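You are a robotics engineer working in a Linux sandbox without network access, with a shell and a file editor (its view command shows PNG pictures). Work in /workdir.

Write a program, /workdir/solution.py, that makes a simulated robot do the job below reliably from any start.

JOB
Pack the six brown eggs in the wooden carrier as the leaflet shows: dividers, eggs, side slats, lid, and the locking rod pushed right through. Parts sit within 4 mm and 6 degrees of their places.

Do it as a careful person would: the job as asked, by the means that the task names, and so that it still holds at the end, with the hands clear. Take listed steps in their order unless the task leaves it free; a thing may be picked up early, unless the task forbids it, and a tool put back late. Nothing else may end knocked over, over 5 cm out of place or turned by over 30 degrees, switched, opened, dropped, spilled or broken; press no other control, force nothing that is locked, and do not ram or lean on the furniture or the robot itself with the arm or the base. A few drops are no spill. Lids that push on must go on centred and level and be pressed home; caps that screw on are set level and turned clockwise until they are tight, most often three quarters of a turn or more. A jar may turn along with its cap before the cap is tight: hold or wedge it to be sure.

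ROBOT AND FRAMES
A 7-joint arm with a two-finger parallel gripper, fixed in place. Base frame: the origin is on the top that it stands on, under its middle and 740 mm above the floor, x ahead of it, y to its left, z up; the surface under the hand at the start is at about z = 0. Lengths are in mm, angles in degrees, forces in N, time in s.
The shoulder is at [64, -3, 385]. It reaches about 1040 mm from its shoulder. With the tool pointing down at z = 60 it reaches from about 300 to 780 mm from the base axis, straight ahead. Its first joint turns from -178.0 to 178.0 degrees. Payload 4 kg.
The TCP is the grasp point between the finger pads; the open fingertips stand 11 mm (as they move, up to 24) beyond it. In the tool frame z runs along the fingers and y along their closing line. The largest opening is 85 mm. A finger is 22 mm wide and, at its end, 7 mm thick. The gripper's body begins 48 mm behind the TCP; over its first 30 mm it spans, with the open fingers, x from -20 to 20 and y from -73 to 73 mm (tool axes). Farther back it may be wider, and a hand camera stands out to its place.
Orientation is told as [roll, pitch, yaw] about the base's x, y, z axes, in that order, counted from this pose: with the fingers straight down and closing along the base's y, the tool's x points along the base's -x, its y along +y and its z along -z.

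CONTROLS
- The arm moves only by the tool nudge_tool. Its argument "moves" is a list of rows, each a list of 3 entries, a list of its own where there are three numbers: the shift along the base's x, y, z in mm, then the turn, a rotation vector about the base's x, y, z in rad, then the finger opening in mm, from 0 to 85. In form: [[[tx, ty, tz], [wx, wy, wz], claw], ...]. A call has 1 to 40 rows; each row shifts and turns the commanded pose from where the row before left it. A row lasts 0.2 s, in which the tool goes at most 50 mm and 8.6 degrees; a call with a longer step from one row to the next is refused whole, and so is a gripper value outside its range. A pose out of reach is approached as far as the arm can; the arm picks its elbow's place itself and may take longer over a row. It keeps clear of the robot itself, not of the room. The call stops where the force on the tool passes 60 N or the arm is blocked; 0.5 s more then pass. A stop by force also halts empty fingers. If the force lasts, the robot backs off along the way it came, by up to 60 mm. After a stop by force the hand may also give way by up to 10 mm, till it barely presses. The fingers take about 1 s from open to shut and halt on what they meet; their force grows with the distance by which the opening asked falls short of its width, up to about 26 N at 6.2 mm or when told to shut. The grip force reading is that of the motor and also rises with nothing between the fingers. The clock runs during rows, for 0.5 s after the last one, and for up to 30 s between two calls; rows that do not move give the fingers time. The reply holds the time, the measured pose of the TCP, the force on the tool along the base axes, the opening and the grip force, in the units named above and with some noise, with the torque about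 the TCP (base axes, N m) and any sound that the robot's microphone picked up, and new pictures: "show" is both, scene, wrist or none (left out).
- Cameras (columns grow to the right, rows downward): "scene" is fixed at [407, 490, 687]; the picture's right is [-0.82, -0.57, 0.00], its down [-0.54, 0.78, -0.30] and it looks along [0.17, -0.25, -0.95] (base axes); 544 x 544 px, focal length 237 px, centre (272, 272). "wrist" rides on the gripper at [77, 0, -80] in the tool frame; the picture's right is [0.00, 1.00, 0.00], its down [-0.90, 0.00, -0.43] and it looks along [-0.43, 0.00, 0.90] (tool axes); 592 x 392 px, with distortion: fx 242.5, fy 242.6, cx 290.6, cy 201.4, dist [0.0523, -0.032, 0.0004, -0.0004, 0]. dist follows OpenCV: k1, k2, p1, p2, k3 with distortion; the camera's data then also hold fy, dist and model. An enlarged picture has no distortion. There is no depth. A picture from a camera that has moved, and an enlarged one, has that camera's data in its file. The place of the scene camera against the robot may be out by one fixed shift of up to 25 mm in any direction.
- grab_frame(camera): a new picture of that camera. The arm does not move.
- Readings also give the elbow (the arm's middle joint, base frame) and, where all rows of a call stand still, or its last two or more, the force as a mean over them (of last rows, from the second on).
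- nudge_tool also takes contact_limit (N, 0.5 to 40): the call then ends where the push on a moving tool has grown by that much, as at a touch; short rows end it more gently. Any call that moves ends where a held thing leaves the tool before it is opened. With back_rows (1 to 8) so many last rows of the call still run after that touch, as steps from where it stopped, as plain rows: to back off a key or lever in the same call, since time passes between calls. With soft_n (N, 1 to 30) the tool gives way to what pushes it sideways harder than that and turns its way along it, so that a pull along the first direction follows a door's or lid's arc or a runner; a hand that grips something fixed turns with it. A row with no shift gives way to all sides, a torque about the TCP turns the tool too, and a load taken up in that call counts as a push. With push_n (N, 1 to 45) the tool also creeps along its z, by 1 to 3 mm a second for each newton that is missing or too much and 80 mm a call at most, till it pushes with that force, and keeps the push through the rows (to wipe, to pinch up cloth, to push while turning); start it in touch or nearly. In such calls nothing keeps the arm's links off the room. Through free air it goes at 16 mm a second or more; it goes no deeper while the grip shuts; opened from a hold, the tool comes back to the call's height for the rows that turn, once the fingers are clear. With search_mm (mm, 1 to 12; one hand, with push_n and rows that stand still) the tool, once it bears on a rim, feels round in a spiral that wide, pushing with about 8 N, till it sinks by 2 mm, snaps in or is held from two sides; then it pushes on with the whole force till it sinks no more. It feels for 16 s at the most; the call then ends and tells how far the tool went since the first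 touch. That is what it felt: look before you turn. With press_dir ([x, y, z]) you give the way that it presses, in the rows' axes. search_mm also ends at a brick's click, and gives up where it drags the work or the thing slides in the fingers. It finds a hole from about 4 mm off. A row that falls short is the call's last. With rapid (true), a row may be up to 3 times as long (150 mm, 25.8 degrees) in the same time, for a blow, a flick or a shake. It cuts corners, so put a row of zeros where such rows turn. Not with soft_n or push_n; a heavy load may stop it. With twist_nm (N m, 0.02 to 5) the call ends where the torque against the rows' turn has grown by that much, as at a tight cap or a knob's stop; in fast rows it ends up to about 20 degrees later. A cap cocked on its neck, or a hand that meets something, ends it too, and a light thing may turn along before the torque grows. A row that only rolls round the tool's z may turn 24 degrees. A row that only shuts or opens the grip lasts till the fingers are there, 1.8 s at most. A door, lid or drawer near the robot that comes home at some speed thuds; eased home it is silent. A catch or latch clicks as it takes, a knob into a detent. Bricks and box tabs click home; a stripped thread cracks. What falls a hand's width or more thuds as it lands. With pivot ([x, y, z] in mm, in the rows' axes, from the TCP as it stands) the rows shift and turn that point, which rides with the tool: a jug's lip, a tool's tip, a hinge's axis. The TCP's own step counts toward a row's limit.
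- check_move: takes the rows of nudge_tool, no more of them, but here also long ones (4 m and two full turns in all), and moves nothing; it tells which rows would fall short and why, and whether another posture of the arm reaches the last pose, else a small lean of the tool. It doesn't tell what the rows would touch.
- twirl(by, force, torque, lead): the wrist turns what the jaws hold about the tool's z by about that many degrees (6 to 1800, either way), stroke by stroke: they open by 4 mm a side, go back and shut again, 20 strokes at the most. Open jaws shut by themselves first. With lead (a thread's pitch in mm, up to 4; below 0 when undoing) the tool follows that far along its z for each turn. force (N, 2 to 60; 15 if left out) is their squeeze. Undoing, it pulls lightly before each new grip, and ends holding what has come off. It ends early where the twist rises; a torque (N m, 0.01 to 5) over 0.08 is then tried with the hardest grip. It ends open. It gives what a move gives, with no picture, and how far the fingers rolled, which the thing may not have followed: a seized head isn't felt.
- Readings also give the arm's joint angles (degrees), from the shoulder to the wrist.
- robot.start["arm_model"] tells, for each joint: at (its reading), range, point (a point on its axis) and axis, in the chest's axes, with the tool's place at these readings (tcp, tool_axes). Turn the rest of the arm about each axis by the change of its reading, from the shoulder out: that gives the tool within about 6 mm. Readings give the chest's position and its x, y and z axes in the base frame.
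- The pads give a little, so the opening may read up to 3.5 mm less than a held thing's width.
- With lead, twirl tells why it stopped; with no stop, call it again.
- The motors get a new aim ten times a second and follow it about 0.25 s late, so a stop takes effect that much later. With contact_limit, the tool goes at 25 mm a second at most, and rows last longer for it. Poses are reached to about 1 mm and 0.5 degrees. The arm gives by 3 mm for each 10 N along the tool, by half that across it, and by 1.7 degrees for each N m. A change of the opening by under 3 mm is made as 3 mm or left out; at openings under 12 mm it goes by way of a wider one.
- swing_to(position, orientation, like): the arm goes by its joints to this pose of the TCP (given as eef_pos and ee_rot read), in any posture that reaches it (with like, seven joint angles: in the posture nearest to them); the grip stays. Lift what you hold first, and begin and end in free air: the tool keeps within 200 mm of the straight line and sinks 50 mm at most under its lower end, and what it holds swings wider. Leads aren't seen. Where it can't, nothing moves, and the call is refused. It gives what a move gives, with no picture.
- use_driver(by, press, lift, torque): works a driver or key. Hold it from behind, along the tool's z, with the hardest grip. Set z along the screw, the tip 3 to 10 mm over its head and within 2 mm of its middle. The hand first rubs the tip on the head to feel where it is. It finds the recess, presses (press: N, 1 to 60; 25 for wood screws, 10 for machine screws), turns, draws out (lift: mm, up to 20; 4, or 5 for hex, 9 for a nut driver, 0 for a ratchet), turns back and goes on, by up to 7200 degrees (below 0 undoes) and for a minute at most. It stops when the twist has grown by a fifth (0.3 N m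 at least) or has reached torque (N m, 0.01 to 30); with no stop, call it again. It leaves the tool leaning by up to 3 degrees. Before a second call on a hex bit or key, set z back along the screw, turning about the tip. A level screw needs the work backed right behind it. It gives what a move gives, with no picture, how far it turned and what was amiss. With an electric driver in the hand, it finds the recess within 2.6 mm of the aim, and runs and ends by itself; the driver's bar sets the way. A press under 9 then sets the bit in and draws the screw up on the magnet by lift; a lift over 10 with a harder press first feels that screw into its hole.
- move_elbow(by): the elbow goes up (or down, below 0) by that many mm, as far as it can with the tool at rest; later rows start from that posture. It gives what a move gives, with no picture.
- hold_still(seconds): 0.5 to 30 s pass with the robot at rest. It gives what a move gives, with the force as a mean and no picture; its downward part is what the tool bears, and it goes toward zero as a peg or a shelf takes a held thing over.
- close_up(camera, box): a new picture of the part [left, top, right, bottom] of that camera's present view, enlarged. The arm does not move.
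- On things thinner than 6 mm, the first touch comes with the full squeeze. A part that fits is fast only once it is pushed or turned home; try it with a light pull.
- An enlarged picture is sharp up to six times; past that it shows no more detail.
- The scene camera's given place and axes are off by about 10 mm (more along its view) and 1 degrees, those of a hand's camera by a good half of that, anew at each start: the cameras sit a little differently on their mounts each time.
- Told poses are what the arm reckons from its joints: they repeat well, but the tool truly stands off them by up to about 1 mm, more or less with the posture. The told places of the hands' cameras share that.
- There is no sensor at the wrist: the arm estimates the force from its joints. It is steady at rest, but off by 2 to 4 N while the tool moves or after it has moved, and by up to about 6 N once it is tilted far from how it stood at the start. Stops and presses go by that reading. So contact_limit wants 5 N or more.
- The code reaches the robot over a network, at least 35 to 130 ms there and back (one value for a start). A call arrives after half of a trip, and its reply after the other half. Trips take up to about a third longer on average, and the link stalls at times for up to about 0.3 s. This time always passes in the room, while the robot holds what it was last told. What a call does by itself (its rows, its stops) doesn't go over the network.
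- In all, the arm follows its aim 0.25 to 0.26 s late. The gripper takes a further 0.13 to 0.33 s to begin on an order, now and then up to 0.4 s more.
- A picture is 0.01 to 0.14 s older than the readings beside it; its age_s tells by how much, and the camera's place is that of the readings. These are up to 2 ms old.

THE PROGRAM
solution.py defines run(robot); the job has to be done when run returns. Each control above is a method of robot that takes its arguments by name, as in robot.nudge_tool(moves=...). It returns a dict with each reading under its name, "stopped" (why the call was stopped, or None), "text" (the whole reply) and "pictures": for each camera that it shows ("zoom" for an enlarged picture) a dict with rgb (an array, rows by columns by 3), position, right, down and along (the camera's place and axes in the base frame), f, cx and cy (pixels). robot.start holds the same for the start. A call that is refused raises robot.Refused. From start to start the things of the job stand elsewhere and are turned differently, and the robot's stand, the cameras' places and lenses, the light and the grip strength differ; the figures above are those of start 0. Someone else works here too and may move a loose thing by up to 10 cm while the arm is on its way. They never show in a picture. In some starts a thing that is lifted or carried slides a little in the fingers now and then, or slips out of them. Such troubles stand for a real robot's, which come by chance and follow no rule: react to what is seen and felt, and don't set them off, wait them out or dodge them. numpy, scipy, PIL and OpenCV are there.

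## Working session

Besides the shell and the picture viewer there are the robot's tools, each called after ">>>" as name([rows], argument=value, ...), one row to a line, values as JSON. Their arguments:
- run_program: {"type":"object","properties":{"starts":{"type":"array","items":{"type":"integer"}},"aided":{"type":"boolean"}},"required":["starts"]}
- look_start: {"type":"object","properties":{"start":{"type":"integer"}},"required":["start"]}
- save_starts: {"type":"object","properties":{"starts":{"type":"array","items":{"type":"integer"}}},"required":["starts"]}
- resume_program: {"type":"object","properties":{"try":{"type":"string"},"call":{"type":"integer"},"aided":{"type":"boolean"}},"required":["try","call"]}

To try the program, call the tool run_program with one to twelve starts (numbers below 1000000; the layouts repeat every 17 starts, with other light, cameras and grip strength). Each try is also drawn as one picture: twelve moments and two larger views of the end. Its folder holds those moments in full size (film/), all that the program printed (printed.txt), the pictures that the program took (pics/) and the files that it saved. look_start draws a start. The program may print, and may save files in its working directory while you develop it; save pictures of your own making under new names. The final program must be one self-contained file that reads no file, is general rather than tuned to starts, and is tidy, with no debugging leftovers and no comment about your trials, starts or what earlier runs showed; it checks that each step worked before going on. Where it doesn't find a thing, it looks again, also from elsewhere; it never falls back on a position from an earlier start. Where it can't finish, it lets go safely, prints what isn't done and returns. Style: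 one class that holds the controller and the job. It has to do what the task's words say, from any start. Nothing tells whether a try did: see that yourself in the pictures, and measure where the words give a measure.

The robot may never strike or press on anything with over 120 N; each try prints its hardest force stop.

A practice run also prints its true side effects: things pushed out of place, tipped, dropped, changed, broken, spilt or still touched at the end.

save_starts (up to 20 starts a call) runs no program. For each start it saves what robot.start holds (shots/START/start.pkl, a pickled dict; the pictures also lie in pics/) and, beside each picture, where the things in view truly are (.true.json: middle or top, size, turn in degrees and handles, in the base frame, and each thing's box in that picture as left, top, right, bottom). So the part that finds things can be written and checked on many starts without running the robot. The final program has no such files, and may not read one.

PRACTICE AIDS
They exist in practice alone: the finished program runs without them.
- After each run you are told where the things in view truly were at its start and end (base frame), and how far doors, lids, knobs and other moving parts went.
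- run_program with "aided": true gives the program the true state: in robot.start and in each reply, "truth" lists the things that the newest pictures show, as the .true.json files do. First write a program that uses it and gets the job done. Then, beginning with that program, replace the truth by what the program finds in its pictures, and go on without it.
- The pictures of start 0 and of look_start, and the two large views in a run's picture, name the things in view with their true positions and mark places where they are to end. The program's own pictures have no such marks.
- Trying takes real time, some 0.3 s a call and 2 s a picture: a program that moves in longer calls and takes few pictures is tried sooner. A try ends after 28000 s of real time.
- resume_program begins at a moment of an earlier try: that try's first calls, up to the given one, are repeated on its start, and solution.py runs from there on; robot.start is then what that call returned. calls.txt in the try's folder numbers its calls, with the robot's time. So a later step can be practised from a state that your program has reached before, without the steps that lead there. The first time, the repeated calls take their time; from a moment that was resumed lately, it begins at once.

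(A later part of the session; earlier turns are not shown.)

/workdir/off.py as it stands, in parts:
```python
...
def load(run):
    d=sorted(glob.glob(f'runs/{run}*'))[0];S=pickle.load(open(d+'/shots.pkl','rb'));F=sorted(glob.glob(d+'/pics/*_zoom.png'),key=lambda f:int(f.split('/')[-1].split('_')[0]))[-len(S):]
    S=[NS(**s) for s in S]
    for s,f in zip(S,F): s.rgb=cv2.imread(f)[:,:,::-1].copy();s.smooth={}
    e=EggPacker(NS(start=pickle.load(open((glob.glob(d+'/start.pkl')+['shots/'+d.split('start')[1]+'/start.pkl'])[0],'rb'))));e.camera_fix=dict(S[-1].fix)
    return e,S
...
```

```bash
cd /workdir && python3 - <<'EOF'
import pickle
S=pickle.load(open('runs/042_start144/shots.pkl','rb'))
for sh in S[236:262]:
    print(sh['id'],sh['call'],sh.get('camera'),[ (t['centre'][:2],t['tilt'],t.get('box')) for t in sh['truth'] if t['name']=='brown egg'])
print(S[241].keys())
EOF
sed -n 1,75p src/3_vision.py
```

```text
236 714 wrist [([429.0, 31.0], 2, None), ([482.0, 54.0], 1, None), ([534.0, 78.0], 3, None), ([406.0, 83.0], 4, None), ([458.0, 107.0], 0, None), ([511.0, 130.0], 3, None)]
237 715 scene [([429.0, 31.0], 2, None), ([482.0, 54.0], 1, None), ([534.0, 78.0], 3, None), ([406.0, 83.0], 4, None), ([458.0, 107.0], 0, None), ([511.0, 130.0], 3, None)]
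238 717 wrist [([429.0, 31.0], 2, None), ([482.0, 54.0], 1, None), ([534.0, 78.0], 3, None), ([406.0, 83.0], 4, None), ([458.0, 107.0], 0, None), ([511.0, 130.0], 3, None)]
239 718 wrist [([429.0, 31.0], 2, None), ([482.0, 54.0], 1, None), ([534.0, 78.0], 3, None), ([406.0, 83.0], 4, None), ([458.0, 107.0], 0, None), ([511.0, 130.0], 3, None)]
240 719 scene [([429.0, 31.0], 2, None), ([482.0, 54.0], 1, None), ([534.0, 78.0], 3, None), ([406.0, 83.0], 4, None), ([458.0, 107.0], 0, None), ([511.0, 130.0], 3, None)]
241 728 wrist [([429.0, 31.0], 3, None), ([482.0, 54.0], 2, None), ([535.0, 78.0], 4, None), ([406.0, 83.0], 7, None), ([459.0, 107.0], 3, None), ([512.0, 130.0], 6, None)]
242 729 scene [([429.0, 31.0], 3, None), ([482.0, 54.0], 2, None), ([535.0, 78.0], 4, None), ([406.0, 83.0], 7, None), ([459.0, 107.0], 3, None), ([512.0, 130.0], 6, None)]
243 735 wrist [([429.0, 31.0], 3, None), ([482.0, 54.0], 2, None), ([535.0, 78.0], 4, None), ([406.0, 83.0], 7, None), ([459.0, 107.0], 3, None), ([512.0, 130.0], 6, None)]
244 737 wrist [([429.0, 31.0], 3, None), ([482.0, 54.0], 2, None), ([535.0, 78.0], 4, None), ([406.0, 83.0], 7, None), ([459.0, 107.0], 3, None), ([512.0, 130.0], 6, None)]
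245 748 wrist [([429.0, 31.0], 3, None), ([482.0, 54.0], 2, None), ([535.0, 78.0], 4, None), ([406.0, 83.0], 7, None), ([459.0, 107.0], 3, None), ([512.0, 130.0], 6, None)]
246 749 scene [([429.0, 31.0], 3, None), ([482.0, 54.0], 2, None), ([535.0, 78.0], 4, None), ([406.0, 83.0], 7, None), ([459.0, 107.0], 3, None), ([512.0, 130.0], 6, None)]
247 753 wrist [([429.0, 31.0], 3, None), ([482.0, 54.0], 2, None), ([535.0, 78.0], 4, None), ([406.0, 83.0], 7, None), ([459.0, 107.0], 3, None), ([512.0, 130.0], 6, None)]
248 754 scene [([429.0, 31.0], 3, None), ([482.0, 54.0], 2, None), ([535.0, 78.0], 4, None), ([406.0, 83.0], 7, None), ([459.0, 107.0], 3, None), ([512.0, 130.0], 6, None)]
249 755 scene [([429.0, 31.0], 3, None), ([482.0, 54.0], 2, None), ([535.0, 78.0], 4, None), ([406.0, 83.0], 7, None), ([459.0, 107.0], 3, None), ([512.0, 130.0], 6, None)]
250 757 wrist [([429.0, 31.0], 3, None), ([482.0, 54.0], 2, None), ([535.0, 78.0], 4, None), ([406.0, 83.0], 7, None), ([459.0, 107.0], 3, None), ([512.0, 130.0], 6, None)]
251 758 scene [([429.0, 31.0], 3, None), ([482.0, 54.0], 2, None), ([535.0, 78.0], 4, None), ([406.0, 83.0], 7, None), ([459.0, 107.0], 3, None), ([512.0, 130.0], 6, None)]
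252 759 scene [([429.0, 31.0], 3, None), ([482.0, 54.0], 2, None), ([535.0, 78.0], 4, None), ([406.0, 83.0], 7, None), ([459.0, 107.0], 3, None), ([512.0, 130.0], 6, None)]
253 762 wrist [([429.0, 31.0], 3, None), ([482.0, 54.0], 2, None), ([535.0, 78.0], 4, None), ([406.0, 83.0], 7, None), ([459.0, 107.0], 3, None), ([512.0, 130.0], 6, None)]
254 763 scene [([429.0, 31.0], 3, None), ([482.0, 54.0], 2, None), ([535.0, 78.0], 4, None), ([406.0, 83.0], 7, None), ([459.0, 107.0], 3, None), ([512.0, 130.0], 6, None)]
255 764 scene [([429.0, 31.0], 3, None), ([482.0, 54.0], 2, None), ([535.0, 78.0], 4, None), ([406.0, 83.0], 7, None), ([459.0, 107.0], 3, None), ([512.0, 130.0], 6, None)]
256 766 wrist [([429.0, 31.0], 3, None), ([482.0, 54.0], 2, None), ([535.0, 78.0], 4, None), ([406.0, 83.0], 7, None), ([459.0, 107.0], 3, None), ([512.0, 130.0], 6, None)]
257 767 scene [([429.0, 31.0], 3, None), ([482.0, 54.0], 2, None), ([535.0, 78.0], 4, None), ([406.0, 83.0], 7, None), ([459.0, 107.0], 3, None), ([512.0, 130.0], 6, None)]
258 768 scene [([429.0, 31.0], 3, None), ([482.0, 54.0], 2, None), ([535.0, 78.0], 4, None), ([406.0, 83.0], 7, None), ([459.0, 107.0], 3, None), ([512.0, 130.0], 6, None)]
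259 776 wrist [([429.0, 30.0], 3, None), ([482.0, 54.0], 2, None), ([534.0, 78.0], 4, None), ([406.0, 83.0], 7, None), ([459.0, 107.0], 3, None), ([512.0, 130.0], 6, None)]
260 777 wrist [([429.0, 30.0], 3, None), ([482.0, 54.0], 2, None), ([534.0, 78.0], 4, None), ([406.0, 83.0], 7, None), ([459.0, 107.0], 3, None), ([512.0, 130.0], 6, None)]
261 778 scene [([429.0, 30.0], 3, None), ([482.0, 54.0], 2, None), ([534.0, 78.0], 4, None), ([406.0, 83.0], 7, None), ([459.0, 107.0], 3, None), ([512.0, 130.0], 6, None)]
dict_keys(['camera', 'rgb', 'f', 'smooth', 'centre', 'told', 'tool', 'joints', 'opening', 'id', 'fits', 'call', 'truth', 'held', 'fix', 'things'])
    # ---------------------------------------------------------------- pictures

    @staticmethod
    def told_camera(picture):
        out = np.eye(4)
        axes = np.column_stack([picture["right"], picture["down"], picture["along"]])
        out[:3, :3] = Rotation.from_matrix(axes).as_matrix()
        out[:3, 3] = picture["position"]
        return out

    def camera_of(self, shot):
        return shot.told @ self.camera_fix[shot.camera]

    def project(self, shot, points):
        """Pixels and depths of points of the base frame."""
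        local = self.apply(self.inv(self.camera_of(shot)), points)
        depth = np.maximum(local[..., 2:], 1.0)
        return shot.f * local[..., :2] / depth + shot.centre, depth[..., 0]

    def shoot(self, points=None, camera="wrist"):
        """A picture, enlarged as far as it still shows these points."""
        view = self.views[camera]
        size = np.array(view["rgb"].shape[1::-1], float)
        middle, half = size / 2, size / 2
        told = self.tool @ self.mount if camera == "wrist" else self.told_camera(view)
        if points is not None:
            local = self.apply(self.inv(told @ self.camera_fix[camera]), points)
            pixels = view["f"] * local[:, :2] / np.maximum(local[:, 2:], 10) + (view["cx"], view["cy"])
            low, high = np.clip(pixels.min(0) - 12, 0, size), np.clip(pixels.max(0) + 12, 0, size)
            half = size / 2 * np.clip(((high - low) / size).max(), 1 / 6, 1)
            middle = np.clip((low + high) / 2, half, size - half)
        box = [int(round(value)) for value in (*(middle - half), *(middle + half))]
        picture = self.robot.close_up(camera=camera, box=box)["pictures"]["zoom"]
        if self.held:
            self.held.pose = self.tool @ self.held.in_hand
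        return SimpleNamespace(camera=camera, rgb=np.asarray(picture["rgb"]), f=picture["f"], smooth={},
                               centre=np.array([picture["cx"], picture["cy"]]) - 0.5,
                               told=told, tool=self.tool, joints=self.joints, opening=self.width)

    def in_picture(self, shot, points):
        pixels, depth = self.project(shot, points)
        return (depth > 15) & (pixels > 3).all(1) & (pixels < np.array(shot.rgb.shape[1::-1]) - 4).all(1)

    def unhidden(self, shot, points, without=None):
        """Which points lie in the picture with neither the hand nor another known thing before them."""
        seen = self.in_picture(shot, points)
        hand = self.hand_boxes(shot.opening)
        solids = [(shot.tool, hand[hand[:, 0, 1] < 60] if shot.camera == "wrist" else hand, 1.5)]
        solids += [(thing.pose, self.shapes[thing.kind].boxes, -0.3) for thing in self.things if thing is not without]
        eye = self.camera_of(shot)[:3, 3]
        for pose, boxes, margin in solids:
            back = self.inv(pose)
            seen[seen] = ~self.behind(boxes, self.apply(back, points[seen]), self.apply(back, eye), margin)
        return seen

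    def visible_edges(self, thing, pose, shot):
        edges = self.outline(thing.kind, (self.inv(pose) @ self.camera_of(shot))[:3, 3])
        return edges[self.unhidden(shot, self.apply(pose, edges[:, :3]), thing)]

    @staticmethod
    def greenness(colours):
        return 400 * (colours[..., 1:2] - colours[..., :1]) / (colours[..., 1:2] + colours[..., :1] + 40)

    def green_tones(self, colours):
        """What tells a green part from its ground: mainly its hue, and its brightness where the light bleaches that."""
        return np.concatenate([self.greenness(colours), 70 * np.log(colours[..., 1:2].clip(0) + 40)], axis=-1)

    def scan_edges(self, kind, edges, pose, shot, span):
        """Measures the contrast across each edge, for span mm to both sides of where it should be.

        The slopes tell how the edges move in the picture with the pose and with the thing's thickness.
        """
        points = edges[:, :3]
        pixels, depth = self.project(shot, self.apply(pose, points))
        along = self.project(shot, self.apply(pose, points + 0.1 * edges[:, 3:]))[0] - pixels
```

```bash
cd /workdir && ls runs/042_start144/pics | tail -130 | head -20; ls runs/042_start144; python3 - <<'EOF'
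import pickle
S=pickle.load(open('runs/042_start144/shots.pkl','rb'))
for i in (241,242): print(S[i]['f'],S[i]['centre'],[t['name'] for t in S[i]['truth']])
EOF
```

```text
653_zoom.json
653_zoom.png
659_zoom.json
659_zoom.png
661_zoom.json
661_zoom.png
669_zoom.json
669_zoom.png
670_zoom.json
670_zoom.png
671_zoom.json
671_zoom.png
673_zoom.json
673_zoom.png
674_zoom.json
674_zoom.png
675_zoom.json
675_zoom.png
677_zoom.json
677_zoom.png
calls.txt
cands.pkl
film
film.png
pics
printed.txt
shots.pkl
solution.py
start.pkl
439.2 [288.3 246.9] ['egg carrier', 'long divider', 'short divider', 'side slat', 'short divider', 'side slat', 'brown egg', 'brown egg', 'brown egg', 'brown egg', 'brown egg', 'brown egg', 'carrier lid', 'locking rod', 'carrier leaflet', 'rod rest']
1209.0 [ 38.  373.2] ['egg carrier', 'long divider', 'short divider', 'side slat', 'short divider', 'side slat', 'brown egg', 'brown egg', 'brown egg', 'brown egg', 'brown egg', 'brown egg', 'carrier lid', 'locking rod', 'carrier leaflet', 'rod rest']
```

```bash
cd /workdir && cat runs/042_start144/pics/728_zoom.json | head -c 1200; echo; cat runs/042_start144/pics/729_zoom.json | head -c 600; echo; sed -n 1,30p runs/047_start144/calls.txt | head -3; ls runs/047_start144/pics | tail
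```

```text
{"position": [575.0, 61.4, 176.4], "right": [0.4, -0.9165, 0.0025], "down": [-0.8129, -0.3535, 0.4628], "along": [-0.4233, -0.1872, -0.8864], "f": 381.3, "cx": 276.4, "cy": 308.4, "age_s": 0.046}
1 1.7 s nudge_tool
2 9.4 s swing_to
3 9.5 s close_up
787_scene.json
787_scene.png
788_zoom.json
788_zoom.png
789_zoom.json
789_zoom.png
790_zoom.json
790_zoom.png
791_zoom.json
791_zoom.pngcat: runs/042_start144/pics/728_zoom.json: No such file or directory
```

```bash
cd /workdir && cat > tmp/lidexp.py <<'EOF'
import numpy as np
MODE = "fast"
def run(robot):
    def show(tag, r):
        t = robot.close_up(camera="wrist", box=[170, 80, 410, 320]).get("truth") or []
        print(tag, r["eef_pos"], r["ft_force"], r["stopped"], [x["tilt"] for x in t if x["name"] == "brown egg"])
    show("start", robot.start)
    row = lambda dz, w=7.0: [[0, 0, dz], [0, 0, 0], w]
    first = [row(-0.2 - 0.1 * (k % 2)) for k in range(24)]
    if MODE == "fast":
        r = robot.nudge_tool(moves=first + [row(-3.8)] * 14, contact_limit=9)
    else:
        r = robot.nudge_tool(moves=first + [row(-3.9)] * 12, contact_limit=9)
        show("above", r)
        r = robot.nudge_tool(moves=[row(-0.5)] * 12, contact_limit=9)
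    show("landed", r)
    r = robot.nudge_tool(moves=[row(0, 36)] * 3)
    show("opened", r)
    r = robot.nudge_tool(moves=[row(8, 36)] * 5 + [row(0, 36)])
    show("up", r)
EOF
cp tmp/lidexp.py solution.py
```

```text
(no output)
```

>>> resume_program(try="042_start144", call=721, aided=true)

```text
start 144: the program ran to its end; ended at 1263 s after 7 calls; force stops 0; side effects: none; picture: runs/048_start144/film.png
truly, at the start (base frame, mm): egg carrier middle [470.0, 81.0, 64.0], turned 24.0 degrees; long divider middle [319.0, -140.0, 24.0], turned 29.0 degrees; short divider middle [358.0, -210.0, 24.0], turned 29.0 degrees; side slat middle [299.0, -106.0, 26.0], turned 29.0 degrees; short divider middle [338.0, -175.0, 24.0], turned 29.0 degrees; side slat middle [279.0, -71.0, 26.0], turned 29.0 degrees; brown egg middle [642.0, 147.0, 37.0], turned 49.0 degrees; brown egg middle [691.0, 203.0, 37.0], turned 49.0 degrees; brown egg middle [741.0, 259.0, 37.0], turned 49.0 degrees; brown egg middle [698.0, 97.0, 37.0], turned 49.0 degrees; brown egg middle [748.0, 153.0, 37.0], turned 49.0 degrees; brown egg middle [797.0, 210.0, 37.0], turned 49.0 degrees; carrier lid middle [626.0, 390.0, 15.0], turned 21.0 degrees; locking rod middle [227.0, 25.0, 28.0], turned -43.0 degrees; carrier leaflet middle [238.0, 292.0, 133.0], turned 49.0 degrees; egg board middle [719.0, 178.0, 7.0], turned 49.0 degrees
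truly, at the end (base frame, mm): egg carrier middle [470.0, 81.0, 64.0], turned 24.0 degrees; side slat middle [494.0, 27.0, 56.0], turned 24.0 degrees; carrier lid middle [470.0, 81.0, 87.0], turned 24.0 degrees; locking rod middle [227.0, 25.0, 28.0], turned -43.0 degrees; rod rest middle [226.0, 25.0, 15.0], turned 47.0 degrees; egg board middle [719.0, 178.0, 7.0], turned 49.0 degrees; slotted board middle [319.0, -141.0, 9.0], turned 29.0 degrees; carrier leaflet middle [238.0, 292.0, 133.0], turned 49.0 degrees
start [470.4, 80.3, 163.7] [0.1, 0.7, -2.1] None [2, 1, 3]
landed [470.0, 80.2, 106.7] [-0.2, -0.1, 1.5] None [2, 1, 3]
opened [470.3, 80.1, 105.3] [1.2, 1.3, -1.0] None [2, 1, 3]
up [470.4, 80.0, 145.0] [1.0, 0.3, -0.8] None [2, 1, 3]
```

```bash
cd /workdir && sed 's/MODE = "fast"/MODE = "slow"/' tmp/lidexp.py > solution.py
```

```text
(no output)
```

>>> resume_program(try="042_start144", call=721, aided=true)

```text
start 144: the program ran to its end; ended at 1266 s after 9 calls; force stops 0; side effects: none; picture: runs/049_start144/film.png
truly, at the start (base frame, mm): egg carrier middle [470.0, 81.0, 64.0], turned 24.0 degrees; long divider middle [319.0, -140.0, 24.0], turned 29.0 degrees; short divider middle [358.0, -210.0, 24.0], turned 29.0 degrees; side slat middle [299.0, -106.0, 26.0], turned 29.0 degrees; short divider middle [338.0, -175.0, 24.0], turned 29.0 degrees; side slat middle [279.0, -71.0, 26.0], turned 29.0 degrees; brown egg middle [642.0, 147.0, 37.0], turned 49.0 degrees; brown egg middle [691.0, 203.0, 37.0], turned 49.0 degrees; brown egg middle [741.0, 259.0, 37.0], turned 49.0 degrees; brown egg middle [698.0, 97.0, 37.0], turned 49.0 degrees; brown egg middle [748.0, 153.0, 37.0], turned 49.0 degrees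; brown egg middle [797.0, 210.0, 37.0], turned 49.0 degrees; carrier lid middle [626.0, 390.0, 15.0], turned 21.0 degrees; locking rod middle [227.0, 25.0, 28.0], turned -43.0 degrees; carrier leaflet middle [238.0, 292.0, 133.0], turned 49.0 degrees; egg board middle [719.0, 178.0, 7.0], turned 49.0 degrees
truly, at the end (base frame, mm): egg carrier middle [470.0, 81.0, 64.0], turned 24.0 degrees; side slat middle [494.0, 27.0, 56.0], turned 24.0 degrees; carrier lid middle [470.0, 80.0, 87.0], turned 24.0 degrees; locking rod middle [227.0, 25.0, 28.0], turned -43.0 degrees; rod rest middle [226.0, 25.0, 15.0], turned 47.0 degrees; egg board middle [719.0, 178.0, 7.0], turned 49.0 degrees; slotted board middle [319.0, -141.0, 9.0], turned 29.0 degrees; carrier leaflet middle [238.0, 292.0, 133.0], turned 49.0 degrees
start [470.4, 80.3, 163.7] [0.1, 0.7, -2.1] None [2, 1, 3]
above [469.8, 80.1, 111.6] [-0.8, 0.1, -3.3] None [2, 1, 3]
landed [469.8, 80.0, 106.8] [-2.0, -0.5, 2.2] None [2, 1, 3]
opened [469.9, 80.1, 105.8] [-0.8, 0.4, -1.4] None [2, 1, 3]
up [470.5, 79.9, 145.8] [2.0, -0.7, -1.7] None [2, 1, 3]
```

```bash
cd /workdir && cat > solution.py <<'EOF'
def run(robot):
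    def show(tag, r):
        t = robot.close_up(camera="wrist", box=[170, 80, 410, 320]).get("truth") or []
        print(tag, r["eef_pos"], r["ft_force"], r["stopped"], [(x["centre"][:2], x["tilt"]) for x in t if x["name"] == "brown egg"])
    show("start", robot.start)
    row = lambda dz, w=7.0: [[0, 0, dz], [0, 0, 0], w]
    r = robot.nudge_tool(moves=[row(0, 36)] * 3)
    show("opened", r)
    r = robot.nudge_tool(moves=[row(8, 36)] * 5 + [row(0, 36)])
    show("up", r)
EOF
```

```text
(no output)
```

>>> resume_program(try="042_start144", call=722, aided=true)

```text
start 144: the program ran to its end; ended at 1263 s after 5 calls; force stops 0; side effects: none; picture: runs/050_start144/film.png
truly, at the start (base frame, mm): egg carrier middle [470.0, 81.0, 64.0], turned 24.0 degrees; long divider middle [319.0, -140.0, 24.0], turned 29.0 degrees; short divider middle [358.0, -210.0, 24.0], turned 29.0 degrees; side slat middle [299.0, -106.0, 26.0], turned 29.0 degrees; short divider middle [338.0, -175.0, 24.0], turned 29.0 degrees; side slat middle [279.0, -71.0, 26.0], turned 29.0 degrees; brown egg middle [642.0, 147.0, 37.0], turned 49.0 degrees; brown egg middle [691.0, 203.0, 37.0], turned 49.0 degrees; brown egg middle [741.0, 259.0, 37.0], turned 49.0 degrees; brown egg middle [698.0, 97.0, 37.0], turned 49.0 degrees; brown egg middle [748.0, 153.0, 37.0], turned 49.0 degrees; brown egg middle [797.0, 210.0, 37.0], turned 49.0 degrees; carrier lid middle [626.0, 390.0, 15.0], turned 21.0 degrees; locking rod middle [227.0, 25.0, 28.0], turned -43.0 degrees; carrier leaflet middle [238.0, 292.0, 133.0], turned 49.0 degrees; egg board middle [719.0, 178.0, 7.0], turned 49.0 degrees
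truly, at the end (base frame, mm): egg carrier middle [470.0, 81.0, 64.0], turned 24.0 degrees; side slat middle [494.0, 27.0, 56.0], turned 24.0 degrees; carrier lid middle [470.0, 80.0, 87.0], turned 24.0 degrees; locking rod middle [227.0, 25.0, 28.0], turned -43.0 degrees; rod rest middle [226.0, 25.0, 15.0], turned 47.0 degrees; egg board middle [719.0, 178.0, 7.0], turned 49.0 degrees; slotted board middle [319.0, -141.0, 9.0], turned 29.0 degrees; carrier leaflet middle [238.0, 292.0, 133.0], turned 49.0 degrees
start [470.4, 80.4, 106.5] [0.9, 0.4, 1.8] None [([429.0, 31.0], 2), ([482.0, 54.0], 1), ([534.0, 78.0], 3)]
opened [470.1, 80.1, 105.7] [1.0, -0.4, 1.0] None [([429.0, 31.0], 2), ([482.0, 54.0], 1), ([534.0, 78.0], 3)]
up [470.2, 79.8, 145.8] [0.4, 1.0, -0.8] None [([429.0, 31.0], 2), ([482.0, 54.0], 1), ([534.0, 78.0], 3)]
```

```bash
cd /workdir && cat > solution.py <<'EOF'
def run(robot):
    def show(tag, r):
        t = robot.close_up(camera="wrist", box=[170, 80, 410, 320]).get("truth") or []
        print(tag, r["eef_pos"], r["ft_force"], r["stopped"], [(x["centre"][:2], x["tilt"]) for x in t if x["name"] == "brown egg"])
    show("start", robot.start)
    row = lambda dz, w=7.0: [[0, 0, dz], [0, 0, 0], w]
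    r = robot.nudge_tool(moves=[row(16.5, 36)] * 3 + [row(0, 36)])
    show("up", r)
    r = robot.swing_to(position=[469.8, 105.2, 201.2], orientation=[0.1, 11.8, 113.8], like=r["joint angles"])
    show("swing", r)
    r = robot.swing_to(position=[447.8, 129.1, 208.3], orientation=[0.2, 24.8, 114.0], like=r["joint angles"])
    show("end", r)
EOF
grep -E "^ #72[0-7] " runs/042_start144/printed.txt
```

```text
 #720 nudge t1249.3 p[470.3, 80.0, 164.6] r[0.1, 0.4, 113.9] F[0.7, 1.3, -2.1] M[-0.25, 0.33, -0.07] w16.1 g28.1 q[11, 34, 0, 110, 0, 35, -77]  
 #721 nudge t1250.5 p[470.1, 80.0, 163.8] r[0.1, 0.4, 113.9] F[0.1, 0.7, -2.1] M[-0.28, 0.16, -0.15] w16.1 g28.0 q[11, 34, 0, 110, 0, 34, -77]  
 #722 nudge t1259.0 p[470.2, 80.3, 106.6] r[0.1, 0.3, 113.9] F[0.9, 0.4, 1.8] M[-0.26, 0.23, -0.09] w16.1 g28.5 q[11, 41, 1, 112, 0, 26, -76]  
 #723 nudge t1261.0 p[470.3, 80.2, 106.6] r[0.1, 0.3, 113.9] F[0.3, 0.1, -1.3] M[-0.04, 0.35, 0.01] w36.3 g0.0 q[11, 41, 1, 112, 0, 26, -76]  
 #724 nudge t1262.8 p[470.3, 79.9, 145.5] r[0.1, 0.3, 113.9] F[0.9, 0.9, -1.2] M[-0.21, 0.21, -0.03] w36.3 g0.1 q[12, 36, 1, 111, 0, 31, -76]  
 #725 nudge t1264.3 p[470.2, 80.2, 195.0] r[0.1, 0.3, 113.9] F[0.2, -0.8, -1.6] M[0.03, 0.25, 0.07] w36.3 g0.2 q[12, 30, 1, 109, 0, 40, -76]  
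 #726 swing t1266.3 p[469.8, 105.2, 201.2] r[0.1, 11.8, 113.8] F[-0.7, 0.7, -0.1] M[-0.25, -0.02, -0.05] w36.3 g0.1 q[23, 30, 1, 109, 17, 40, -101]  
 #727 swing t1268.4 p[447.8, 129.1, 208.3] r[0.2, 24.8, 114.0] F[0.1, -1.6, -1.4] M[0.31, -0.12, -0.1] w36.3 g0.0 q[37, 32, 1, 110, 32, 48, -126]  
```

>>> resume_program(try="042_start144", call=724, aided=true)

```text
start 144: the program ran to its end; ended at 1268 s after 7 calls; force stops 0; side effects: none; picture: runs/051_start144/film.png
truly, at the start (base frame, mm): egg carrier middle [470.0, 81.0, 64.0], turned 24.0 degrees; long divider middle [319.0, -140.0, 24.0], turned 29.0 degrees; short divider middle [358.0, -210.0, 24.0], turned 29.0 degrees; side slat middle [299.0, -106.0, 26.0], turned 29.0 degrees; short divider middle [338.0, -175.0, 24.0], turned 29.0 degrees; side slat middle [279.0, -71.0, 26.0], turned 29.0 degrees; brown egg middle [642.0, 147.0, 37.0], turned 49.0 degrees; brown egg middle [691.0, 203.0, 37.0], turned 49.0 degrees; brown egg middle [741.0, 259.0, 37.0], turned 49.0 degrees; brown egg middle [698.0, 97.0, 37.0], turned 49.0 degrees; brown egg middle [748.0, 153.0, 37.0], turned 49.0 degrees; brown egg middle [797.0, 210.0, 37.0], turned 49.0 degrees; carrier lid middle [626.0, 390.0, 15.0], turned 21.0 degrees; locking rod middle [227.0, 25.0, 28.0], turned -43.0 degrees; carrier leaflet middle [238.0, 292.0, 133.0], turned 49.0 degrees; egg board middle [719.0, 178.0, 7.0], turned 49.0 degrees
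truly, at the end (base frame, mm): egg carrier middle [471.0, 81.0, 64.0], turned 24.0 degrees; side slat middle [495.0, 27.0, 56.0], turned 24.0 degrees; carrier lid middle [470.0, 81.0, 87.0], turned 24.0 degrees; locking rod middle [227.0, 25.0, 28.0], turned -43.0 degrees; carrier leaflet middle [238.0, 292.0, 133.0], turned 49.0 degrees; rod rest middle [226.0, 25.0, 15.0], turned 47.0 degrees; egg board middle [719.0, 178.0, 7.0], turned 49.0 degrees; slotted board middle [319.0, -141.0, 9.0], turned 29.0 degrees
start [470.4, 80.1, 145.2] [0.9, 0.9, -1.2] None [([429.0, 31.0], 3), ([482.0, 54.0], 2), ([535.0, 78.0], 4)]
up [469.6, 79.9, 195.2] [0.7, 2.0, -1.6] None [([429.0, 31.0], 3), ([482.0, 54.0], 2), ([535.0, 78.0], 4)]
swing [469.9, 105.4, 201.2] [-0.9, 0.5, 0.7] None [([429.0, 31.0], 3), ([482.0, 54.0], 2), ([535.0, 78.0], 4)]
end [447.6, 129.1, 208.5] [-0.3, -2.2, -2.1] None [([429.0, 31.0], 3), ([482.0, 54.0], 2), ([535.0, 78.0], 4)]
```

```bash
cd /workdir && cat > solution.py <<'EOF'
def run(robot):
    def show(tag, r):
        t = robot.close_up(camera="wrist", box=[170, 80, 410, 320]).get("truth") or []
        print(tag, r["eef_pos"], r["ft_force"], r["stopped"], [(x["centre"][:2], x["tilt"]) for x in t if x["name"] == "brown egg"])
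    row = lambda dz, w=7.0: [[0, 0, dz], [0, 0, 0], w]
    r = robot.nudge_tool(moves=[row(0, 36)] * 3)
    print(r["eef_pos"], r["time_s"])
    r = robot.nudge_tool(moves=[row(8, 36)] * 5 + [row(0, 36)])
    show("up", r)
EOF
ls runs/042_start144/film | head -30; grep -n "Trouble" runs/042_start144/printed.txt
```

```text
00_0s.png
01_56s.png
02_100s.png
03_134s.png
04_212s.png
05_310s.png
06_482s.png
07_660s.png
08_904s.png
09_1059s.png
10_1239s.png
11_1386s.png
143:Trouble with the short divider: the arm did not get to [ 316. -186.  195.] (stopped in row 4: the held thing left the tool; the commanded pose is now the measured one).
```

>>> resume_program(try="042_start144", call=722, aided=true)

```text
start 144: the program ran to its end; ended at 1263 s after 3 calls; force stops 0; side effects: none; picture: runs/052_start144/film.png
truly, at the start (base frame, mm): egg carrier middle [470.0, 81.0, 64.0], turned 24.0 degrees; long divider middle [319.0, -140.0, 24.0], turned 29.0 degrees; short divider middle [358.0, -210.0, 24.0], turned 29.0 degrees; side slat middle [299.0, -106.0, 26.0], turned 29.0 degrees; short divider middle [338.0, -175.0, 24.0], turned 29.0 degrees; side slat middle [279.0, -71.0, 26.0], turned 29.0 degrees; brown egg middle [642.0, 147.0, 37.0], turned 49.0 degrees; brown egg middle [691.0, 203.0, 37.0], turned 49.0 degrees; brown egg middle [741.0, 259.0, 37.0], turned 49.0 degrees; brown egg middle [698.0, 97.0, 37.0], turned 49.0 degrees; brown egg middle [748.0, 153.0, 37.0], turned 49.0 degrees; brown egg middle [797.0, 210.0, 37.0], turned 49.0 degrees; carrier lid middle [626.0, 390.0, 15.0], turned 21.0 degrees; locking rod middle [227.0, 25.0, 28.0], turned -43.0 degrees; carrier leaflet middle [238.0, 292.0, 133.0],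 turned 49.0 degrees; egg board middle [719.0, 178.0, 7.0], turned 49.0 degrees
truly, at the end (base frame, mm): egg carrier middle [471.0, 81.0, 64.0], turned 24.0 degrees; side slat middle [495.0, 27.0, 56.0], turned 24.0 degrees; carrier lid middle [470.0, 81.0, 87.0], turned 24.0 degrees; locking rod middle [227.0, 25.0, 28.0], turned -43.0 degrees; rod rest middle [226.0, 25.0, 15.0], turned 47.0 degrees; egg board middle [719.0, 178.0, 7.0], turned 49.0 degrees; slotted board middle [319.0, -141.0, 9.0], turned 29.0 degrees; carrier leaflet middle [238.0, 292.0, 133.0], turned 49.0 degrees
[470.5, 80.3, 106.5] 1261.0
up [470.0, 79.8, 145.4] [0.9, 0.9, -1.1] None [([429.0, 31.0], 3), ([482.0, 54.0], 2), ([535.0, 78.0], 4)]
```

```bash
cd /workdir && cat > solution.py <<'EOF'
def run(robot):
    def show(tag, r):
        t = robot.close_up(camera="wrist", box=[170, 80, 410, 320]).get("truth") or []
        print(tag, r["eef_pos"], r["ft_force"], r["stopped"], [(x["centre"][:2], x["tilt"]) for x in t if x["name"] == "brown egg"])
    row = lambda dz, w=7.0: [[0, 0, dz], [0, 0, 0], w]
    r = robot.nudge_tool(moves=[row(0, 36)] * 3)
    show("opened", r)
    r = robot.nudge_tool(moves=[row(8, 36)] * 5 + [row(0, 36)])
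    show("up", r)
EOF
```

```text
(no output)
```

>>> resume_program(try="042_start144", call=722, aided=true)

```text
start 144: the program ran to its end; ended at 1263 s after 4 calls; force stops 0; side effects: none; picture: runs/053_start144/film.png
truly, at the start (base frame, mm): egg carrier middle [470.0, 81.0, 64.0], turned 24.0 degrees; long divider middle [319.0, -140.0, 24.0], turned 29.0 degrees; short divider middle [358.0, -210.0, 24.0], turned 29.0 degrees; side slat middle [299.0, -106.0, 26.0], turned 29.0 degrees; short divider middle [338.0, -175.0, 24.0], turned 29.0 degrees; side slat middle [279.0, -71.0, 26.0], turned 29.0 degrees; brown egg middle [642.0, 147.0, 37.0], turned 49.0 degrees; brown egg middle [691.0, 203.0, 37.0], turned 49.0 degrees; brown egg middle [741.0, 259.0, 37.0], turned 49.0 degrees; brown egg middle [698.0, 97.0, 37.0], turned 49.0 degrees; brown egg middle [748.0, 153.0, 37.0], turned 49.0 degrees; brown egg middle [797.0, 210.0, 37.0], turned 49.0 degrees; carrier lid middle [626.0, 390.0, 15.0], turned 21.0 degrees; locking rod middle [227.0, 25.0, 28.0], turned -43.0 degrees; carrier leaflet middle [238.0, 292.0, 133.0], turned 49.0 degrees; egg board middle [719.0, 178.0, 7.0], turned 49.0 degrees
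truly, at the end (base frame, mm): egg carrier middle [471.0, 81.0, 64.0], turned 24.0 degrees; side slat middle [495.0, 27.0, 56.0], turned 24.0 degrees; carrier lid middle [470.0, 81.0, 87.0], turned 24.0 degrees; locking rod middle [227.0, 25.0, 28.0], turned -43.0 degrees; rod rest middle [226.0, 25.0, 15.0], turned 47.0 degrees; egg board middle [719.0, 178.0, 7.0], turned 49.0 degrees; slotted board middle [319.0, -141.0, 9.0], turned 29.0 degrees; carrier leaflet middle [238.0, 292.0, 133.0], turned 49.0 degrees
opened [470.5, 80.3, 106.5] [0.3, 0.1, -1.3] None [([429.0, 31.0], 3), ([482.0, 54.0], 2), ([535.0, 78.0], 4)]
up [470.2, 79.8, 145.7] [-0.3, 0.5, -0.5] None [([429.0, 31.0], 3), ([482.0, 54.0], 2), ([535.0, 78.0], 4)]
```

```bash
cd /workdir && cat > solution.py <<'EOF'
import numpy as np
def run(robot):
    rng = np.random.default_rng(1)
    def tilts():
        t = robot.close_up(camera="wrist", box=[170, 80, 410, 320]).get("truth") or []
        c = [x["centre"][:2] for x in t if x["name"] == "egg carrier"]
        return np.array([(x["tilt"], x["yaw"]) for x in t if x["name"] == "brown egg"]), c
    row = lambda d, w: [[float(v) for v in d], [0, 0, 0], w]
    Z = (0, 0, 0)
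    robot.nudge_tool(moves=[row(Z, 36)] * 3)
    was, _ = tilts()
    out = {k: [] for k in "ABCD"}
    with open("cycles.txt", "w") as f:
      for n in range(64):
        v = "ABCD"[n % 4]
        robot.nudge_tool(moves=[row((0, 0, 1), 36)] * 2)
        robot.nudge_tool(moves=[row((0, 0, -1), 36)] + [row(Z, 36)])
        robot.nudge_tool(moves=[row(Z, 7)] * 3)
        d = np.array([*rng.uniform(-0.7, 0.7, 2).round(1), 0])
        robot.nudge_tool(moves=[row((0, 0, 2), 7)] * 3 + [row(d, 7)] + [row(Z, 7)])
        r = robot.nudge_tool(moves=[row((0, 0, -3.5), 7)] * 2, contact_limit=9)
        mid, _ = tilts()
        if v == "B": robot.nudge_tool(moves=[row(Z, 17.5)] * 3)
        if v == "C": robot.nudge_tool(moves=[row((0, 0, 0.5), 7)] * 2 + [row(Z, 7)])
        if v == "D":
            robot.nudge_tool(moves=[row(Z, 13.5)] * 3); robot.nudge_tool(moves=[row(Z, 16.8)] * 3)
        q = robot.nudge_tool(moves=[row(Z, 36)] * 3)
        now, c = tilts()
        robot.nudge_tool(moves=[row(-d + (0, 0, -1.0 * (v == "C")), 36)])
        print(v, r["eef_pos"], r["ft_force"], r["stopped"], q["eef_pos"], mid[:, 0], now[:, 0], c, file=f)
        out[v].append((int(np.abs(mid - was)[:, 0].sum()), int(np.abs(now - mid)[:, 0].sum())))
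        was = now
    for k, v in out.items(): print(k, *["%d/%d" % e for e in v])
EOF
```

```text
(no output)
```

>>> resume_program(try="042_start144", call=722, aided=true)

```text
start 144: the program ran to its end; ended at 1963 s after 642 calls; force stops 0; side effects: none; picture: runs/054_start144/film.png
truly, at the start (base frame, mm): egg carrier middle [470.0, 81.0, 64.0], turned 24.0 degrees; long divider middle [319.0, -140.0, 24.0], turned 29.0 degrees; short divider middle [358.0, -210.0, 24.0], turned 29.0 degrees; side slat middle [299.0, -106.0, 26.0], turned 29.0 degrees; short divider middle [338.0, -175.0, 24.0], turned 29.0 degrees; side slat middle [279.0, -71.0, 26.0], turned 29.0 degrees; brown egg middle [642.0, 147.0, 37.0], turned 49.0 degrees; brown egg middle [691.0, 203.0, 37.0], turned 49.0 degrees; brown egg middle [741.0, 259.0, 37.0], turned 49.0 degrees; brown egg middle [698.0, 97.0, 37.0], turned 49.0 degrees; brown egg middle [748.0, 153.0, 37.0], turned 49.0 degrees; brown egg middle [797.0, 210.0, 37.0], turned 49.0 degrees; carrier lid middle [626.0, 390.0, 15.0], turned 21.0 degrees; locking rod middle [227.0, 25.0, 28.0], turned -43.0 degrees; carrier leaflet middle [238.0, 292.0, 133.0], turned 49.0 degrees; egg board middle [719.0, 178.0, 7.0], turned 49.0 degrees
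truly, at the end (base frame, mm): egg carrier middle [470.0, 81.0, 64.0], turned 24.0 degrees; side slat middle [495.0, 27.0, 56.0], turned 24.0 degrees; carrier lid middle [469.0, 81.0, 87.0], turned 24.0 degrees; locking rod middle [227.0, 25.0, 28.0], turned -43.0 degrees; rod rest middle [226.0, 25.0, 15.0], turned 47.0 degrees; egg board middle [719.0, 178.0, 7.0], turned 49.0 degrees; slotted board middle [319.0, -141.0, 9.0], turned 29.0 degrees; carrier leaflet middle [238.0, 292.0, 133.0], turned 49.0 degrees
A 0/0 1/0 0/0 0/0 0/0 0/0 0/0 0/0 0/0 0/0 1/0 0/0 0/0 0/0 0/0 0/0
B 0/0 0/0 0/0 0/0 0/1 0/0 0/0 0/0 0/0 0/0 0/0 0/0 0/0 0/0 0/0 0/0
C 0/0 0/0 0/0 0/0 0/0 0/0 1/0 0/0 0/0 0/0 0/0 0/0 0/0 1/0 0/0 0/0
D 0/26 0/0 0/0 0/0 0/13 0/0 1/0 0/21 0/0 0/0 0/0 0/0 0/0 0/0 0/0 0/0
```

```bash
cd /workdir; cut -c1-150 runs/054_start144/cycles.txt | awk 'NR<=12 || NR%8==0'
```

```text
A [470.1, 81.1, 106.6] [-1.0, 0.6, 0.6] None [470.2, 80.8, 105.6] [2. 1. 3.] [2. 1. 3.] [[470.0, 81.0]]
B [469.6, 80.6, 106.8] [-0.6, 0.3, 0.3] None [469.1, 80.5, 105.3] [2. 1. 3.] [2. 1. 3.] [[470.0, 81.0]]
C [469.8, 80.0, 106.3] [-0.5, 0.3, -1.5] None [470.0, 80.2, 106.7] [2. 1. 3.] [2. 1. 3.] [[470.0, 81.0]]
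D [470.9, 79.8, 106.9] [-0.4, 0.8, -0.1] None [470.4, 80.1, 105.3] [2. 1. 3.] [15.  8.  9.] [[471.0, 82.0]]
A [470.4, 79.4, 107.0] [0.0, 0.8, 2.1] None [470.6, 79.4, 106.1] [16.  8.  9.] [16.  8.  9.] [[470.0, 82.0]]
B [470.9, 80.1, 107.0] [1.0, 0.1, -0.3] None [470.8, 80.1, 106.9] [16.  8.  9.] [16.  8.  9.] [[470.0, 82.0]]
C [470.3, 80.5, 106.6] [-1.3, -0.3, 0.4] None [470.1, 80.6, 107.0] [16.  8.  9.] [16.  8.  9.] [[470.0, 82.0]]
D [470.0, 80.1, 106.8] [-1.2, -0.5, 0.0] None [469.9, 80.1, 105.4] [16.  8.  9.] [16.  8.  9.] [[470.0, 82.0]]
A [469.7, 80.2, 106.4] [0.3, 1.2, -0.8] None [469.8, 80.2, 106.4] [16.  8.  9.] [16.  8.  9.] [[470.0, 82.0]]
B [470.1, 79.7, 106.9] [-1.9, -0.1, 1.9] None [469.7, 79.6, 105.5] [16.  8.  9.] [16.  8.  9.] [[470.0, 82.0]]
C [471.0, 80.2, 106.4] [-0.2, -0.7, 1.7] None [470.7, 80.1, 106.4] [16.  8.  9.] [16.  8.  9.] [[470.0, 82.0]]
D [470.0, 81.3, 106.3] [0.0, 1.7, 0.6] None [470.0, 81.5, 106.2] [16.  8.  9.] [16.  8.  9.] [[470.0, 82.0]]
D [470.4, 79.8, 106.6] [-0.6, -0.7, 2.6] None [470.2, 79.8, 105.3] [16.  8.  9.] [16.  8.  9.] [[470.0, 82.0]]
D [470.1, 80.5, 106.1] [0.8, -0.4, -0.6] None [470.1, 80.5, 106.0] [14.  9. 20.] [14.  9. 20.] [[469.0, 83.0]]
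D [470.3, 80.5, 106.6] [1.1, -1.1, -1.1] None [470.1, 80.4, 105.1] [15.  9. 21.] [12. 13. 35.] [[469.0, 83.0]]
D [471.2, 80.6, 106.8] [-1.3, -1.0, 0.7] None [471.2, 80.6, 106.7] [12. 13. 35.] [12. 13. 35.] [[469.0, 83.0]]
D [470.0, 80.1, 106.7] [0.5, -2.6, 1.6] None [469.9, 80.0, 105.4] [12. 13. 36.] [12. 13. 36.] [[470.0, 81.0]]
D [469.6, 79.7, 106.4] [0.8, 0.1, 0.7] None [469.5, 79.8, 105.4] [12. 13. 37.] [12. 13. 37.] [[470.0, 81.0]]
D [470.0, 80.1, 107.0] [1.0, 0.0, 2.4] None [469.2, 80.2, 106.7] [12. 13. 37.] [12. 13. 37.] [[470.0, 81.0]]
```

```bash
cd /workdir && cat > solution.py <<'EOF'
import numpy as np, time
def run(robot):
    rng = np.random.default_rng(2)
    def tilts():
        t = robot.close_up(camera="wrist", box=[170, 80, 410, 320]).get("truth") or []
        c = [x["centre"][:2] for x in t if x["name"] == "egg carrier"]
        return np.array([(x["tilt"], x["yaw"]) for x in t if x["name"] == "brown egg"]), c
    row = lambda d, w: [[float(v) for v in d], [0, 0, 0], w]
    Z = (0, 0, 0)
    V = {"A": (7, [36]), "E": (7, [70]), "F": (12, [36]), "H": (7, [13.5, 36]), "I": (7, [16.8, 36])}
    tilts()
    robot.nudge_tool(moves=[row(Z, 36)] * 3)
    was, _ = tilts()
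    out = {k: [] for k in V}
    with open("cycles.txt", "w") as f:
      for n in range(200):
        v = "AEF"[n % 3] if n < 150 else "HI"[n % 2]
        g, steps = V[v]
        robot.nudge_tool(moves=[row(Z, g)] * 3)
        d = np.array([*rng.uniform(-0.7, 0.7, 2).round(1), 0])
        robot.nudge_tool(moves=[row((0, 0, 2), g)] * 3 + [row(d, g)] + [row(Z, g)])
        r = robot.nudge_tool(moves=[row((0, 0, -3.5 if n == 0 else -3), g)] * 2, contact_limit=9)
        time.sleep(rng.uniform(0, 0.1))
        for w in steps: q = robot.nudge_tool(moves=[row(Z, w)] * 3)
        now, c = tilts()
        robot.nudge_tool(moves=[row(-d, 36)])
        print(v, r["eef_pos"], r["ft_force"], r["grasp_force"], r["stopped"], q["eef_pos"], now[:, 0], c, file=f)
        out[v].append(int(np.abs(now - was)[:, 0].sum()))
        was = now
    for k, v in out.items(): print(k, len(v), [e for e in v if e])
EOF
```

```text
(no output)
```

>>> resume_program(try="042_start144", call=722, aided=true)

```text
start 144: the program ran to its end; ended at 2871 s after 1253 calls; force stops 0; side effects: none; picture: runs/055_start144/film.png
truly, at the start (base frame, mm): egg carrier middle [470.0, 81.0, 64.0], turned 24.0 degrees; long divider middle [319.0, -140.0, 24.0], turned 29.0 degrees; short divider middle [358.0, -210.0, 24.0], turned 29.0 degrees; side slat middle [299.0, -106.0, 26.0], turned 29.0 degrees; short divider middle [338.0, -175.0, 24.0], turned 29.0 degrees; side slat middle [279.0, -71.0, 26.0], turned 29.0 degrees; brown egg middle [642.0, 147.0, 37.0], turned 49.0 degrees; brown egg middle [691.0, 203.0, 37.0], turned 49.0 degrees; brown egg middle [741.0, 259.0, 37.0], turned 49.0 degrees; brown egg middle [698.0, 97.0, 37.0], turned 49.0 degrees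; brown egg middle [748.0, 153.0, 37.0], turned 49.0 degrees; brown egg middle [797.0, 210.0, 37.0], turned 49.0 degrees; carrier lid middle [626.0, 390.0, 15.0], turned 21.0 degrees; locking rod middle [227.0, 25.0, 28.0], turned -43.0 degrees; carrier leaflet middle [238.0, 292.0, 133.0], turned 49.0 degrees; egg board middle [719.0, 178.0, 7.0], turned 49.0 degrees
truly, at the end (base frame, mm): egg carrier middle [469.0, 84.0, 64.0], turned 24.0 degrees; side slat middle [493.0, 29.0, 56.0], turned 24.0 degrees; carrier lid middle [470.0, 83.0, 87.0], turned 24.0 degrees; locking rod middle [227.0, 25.0, 28.0], turned -43.0 degrees; rod rest middle [226.0, 25.0, 15.0], turned 47.0 degrees; egg board middle [719.0, 178.0, 7.0], turned 49.0 degrees; slotted board middle [319.0, -141.0, 9.0], turned 29.0 degrees; carrier leaflet middle [238.0, 292.0, 133.0], turned 49.0 degrees
A 50 [1, 1, 1]
E 50 [1, 1, 1, 1]
F 50 [1, 1, 1, 1, 1, 1]
H 25 [1, 1, 1]
I 25 [1, 1, 2]
```

```bash
cd /workdir; cut -c1-150 runs/055_start144/cycles.txt | awk 'NR<=4 || NR%20==0'
```

```text
A [469.9, 80.0, 105.8] [-0.2, 1.4, 1.2] 33.0 None [469.9, 79.9, 104.7] [2. 1. 3.] [[470.0, 81.0]]
E [469.5, 80.3, 105.1] [1.0, 0.3, -2.8] 33.6 None [469.5, 80.2, 104.7] [2. 1. 3.] [[470.0, 81.0]]
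F [469.5, 80.1, 105.0] [0.1, -0.5, -1.1] 19.1 None [469.5, 80.1, 105.0] [2. 1. 3.] [[470.0, 81.0]]
A [470.0, 80.7, 104.9] [-0.4, 0.2, -3.2] 32.0 None [470.2, 80.6, 104.8] [2. 1. 3.] [[470.0, 81.0]]
E [470.5, 80.1, 104.9] [1.2, 0.4, -1.7] 33.7 None [470.9, 80.1, 104.9] [3. 1. 3.] [[469.0, 83.0]]
A [469.8, 81.0, 104.7] [0.3, -0.2, 0.1] 31.9 None [469.5, 80.9, 104.7] [3. 2. 3.] [[469.0, 82.0]]
F [471.0, 80.1, 105.0] [0.1, -1.4, -0.7] 18.8 None [470.7, 80.0, 104.8] [4. 2. 3.] [[469.0, 83.0]]
E [469.5, 80.2, 104.8] [-0.3, -0.1, -1.3] 34.0 None [469.8, 80.2, 104.7] [4. 3. 4.] [[469.0, 82.0]]
A [469.5, 80.1, 104.5] [-1.4, 0.5, -2.0] 32.6 None [469.4, 80.1, 104.5] [5. 4. 5.] [[469.0, 83.0]]
F [470.0, 80.6, 104.4] [-0.2, 0.6, -2.6] 18.8 None [470.8, 80.4, 104.7] [6. 5. 6.] [[468.0, 85.0]]
E [469.8, 80.1, 104.9] [-1.5, 1.1, -2.3] 33.5 None [469.7, 80.0, 104.7] [6. 5. 6.] [[468.0, 85.0]]
I [469.5, 79.9, 104.5] [-0.6, -1.3, -0.8] 32.2 None [469.6, 79.9, 104.5] [7. 6. 8.] [[469.0, 83.0]]
I [470.3, 80.5, 104.9] [-0.4, -1.2, -2.1] 32.1 None [470.5, 80.5, 104.7] [7. 7. 9.] [[469.0, 83.0]]
I [469.5, 80.1, 104.4] [0.8, -0.2, -1.8] 32.8 None [470.2, 79.6, 104.7] [ 8.  8. 10.] [[469.0, 84.0]]
```

```bash
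cd /workdir && cat > solution.py <<'EOF'
import numpy as np, time
def run(robot):
    rng = np.random.default_rng(3)
    def tilts():
        t = robot.close_up(camera="wrist", box=[170, 80, 410, 320]).get("truth") or []
        c = [x["centre"][:2] for x in t if x["name"] == "egg carrier"]
        return np.array([(x["tilt"], x["yaw"]) for x in t if x["name"] == "brown egg"]), c
    row = lambda d, w: [[float(v) for v in d], [0, 0, 0], w]
    Z = (0, 0, 0)
    V = {"unloadedD": (1, [13.5, 16.8, 36]), "drop": (2.2, [36]), "pressedD": (0, [13.5, 16.8, 36])}
    tilts()
    robot.nudge_tool(moves=[row(Z, 36)] * 3)
    robot.nudge_tool(moves=[row((0, 0, 1), 36)] * 2 + [row((0, 0, -1), 36)] + [row(Z, 36)])
    was, _ = tilts()
    out = {k: [] for k in V}
    with open("cycles.txt", "w") as f:
      for v in ["unloadedD", "unloadedD", "drop"] * 15 + ["pressedD"] * 25:
        up, steps = V[v]
        robot.nudge_tool(moves=[row(Z, 7)] * 3)
        d = np.array([*rng.uniform(-0.7, 0.7, 2).round(1), 0])
        robot.nudge_tool(moves=[row((0, 0, 2), 7)] * 3 + [row(d, 7)] + [row(Z, 7)])
        r = robot.nudge_tool(moves=[row((0, 0, -3.5), 7)] * 2, contact_limit=9)
        u = robot.nudge_tool(moves=[row((0, 0, up), 7), row(Z, 7)]) if up else r
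        time.sleep(rng.uniform(0, 0.1))
        for w in steps: q = robot.nudge_tool(moves=[row(Z, w)] * 3)
        now, c = tilts()
        robot.nudge_tool(moves=[row(-d + (0, 0, 2 - up), 36), row(Z, 36), row((0, 0, -1), 36), row(Z, 36)])
        print(v, r["eef_pos"], r["ft_force"], u["eef_pos"][2], u["ft_force"][2], q["eef_pos"][2], now[:, 0], c, file=f)
        out[v].append(int(np.abs(now - was)[:, 0].sum()))
        was = now
    for k, v in out.items(): print(k, len(v), [e for e in v if e])
EOF
```

```text
(no output)
```

>>> resume_program(try="042_start144", call=722, aided=true)

```text
start 144: the program ran to its end; ended at 2031 s after 579 calls; force stops 0; side effects: none; picture: runs/056_start144/film.png
truly, at the start (base frame, mm): egg carrier middle [470.0, 81.0, 64.0], turned 24.0 degrees; long divider middle [319.0, -140.0, 24.0], turned 29.0 degrees; short divider middle [358.0, -210.0, 24.0], turned 29.0 degrees; side slat middle [299.0, -106.0, 26.0], turned 29.0 degrees; short divider middle [338.0, -175.0, 24.0], turned 29.0 degrees; side slat middle [279.0, -71.0, 26.0], turned 29.0 degrees; brown egg middle [642.0, 147.0, 37.0], turned 49.0 degrees; brown egg middle [691.0, 203.0, 37.0], turned 49.0 degrees; brown egg middle [741.0, 259.0, 37.0], turned 49.0 degrees; brown egg middle [698.0, 97.0, 37.0], turned 49.0 degrees; brown egg middle [748.0, 153.0, 37.0], turned 49.0 degrees; brown egg middle [797.0, 210.0, 37.0], turned 49.0 degrees; carrier lid middle [626.0, 390.0, 15.0], turned 21.0 degrees; locking rod middle [227.0, 25.0, 28.0], turned -43.0 degrees; carrier leaflet middle [238.0, 292.0, 133.0], turned 49.0 degrees; egg board middle [719.0, 178.0, 7.0], turned 49.0 degrees
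truly, at the end (base frame, mm): egg carrier middle [472.0, 77.0, 64.0], turned 24.0 degrees; side slat middle [496.0, 23.0, 56.0], turned 24.0 degrees; carrier lid middle [472.0, 76.0, 87.0], turned 24.0 degrees; locking rod middle [227.0, 25.0, 28.0], turned -43.0 degrees; rod rest middle [226.0, 25.0, 15.0], turned 47.0 degrees; egg board middle [719.0, 178.0, 7.0], turned 49.0 degrees; slotted board middle [319.0, -141.0, 9.0], turned 29.0 degrees; carrier leaflet middle [238.0, 292.0, 133.0], turned 49.0 degrees
unloadedD 30 [1, 1, 1]
drop 15 [4, 1]
pressedD 25 [1, 1, 3]
```

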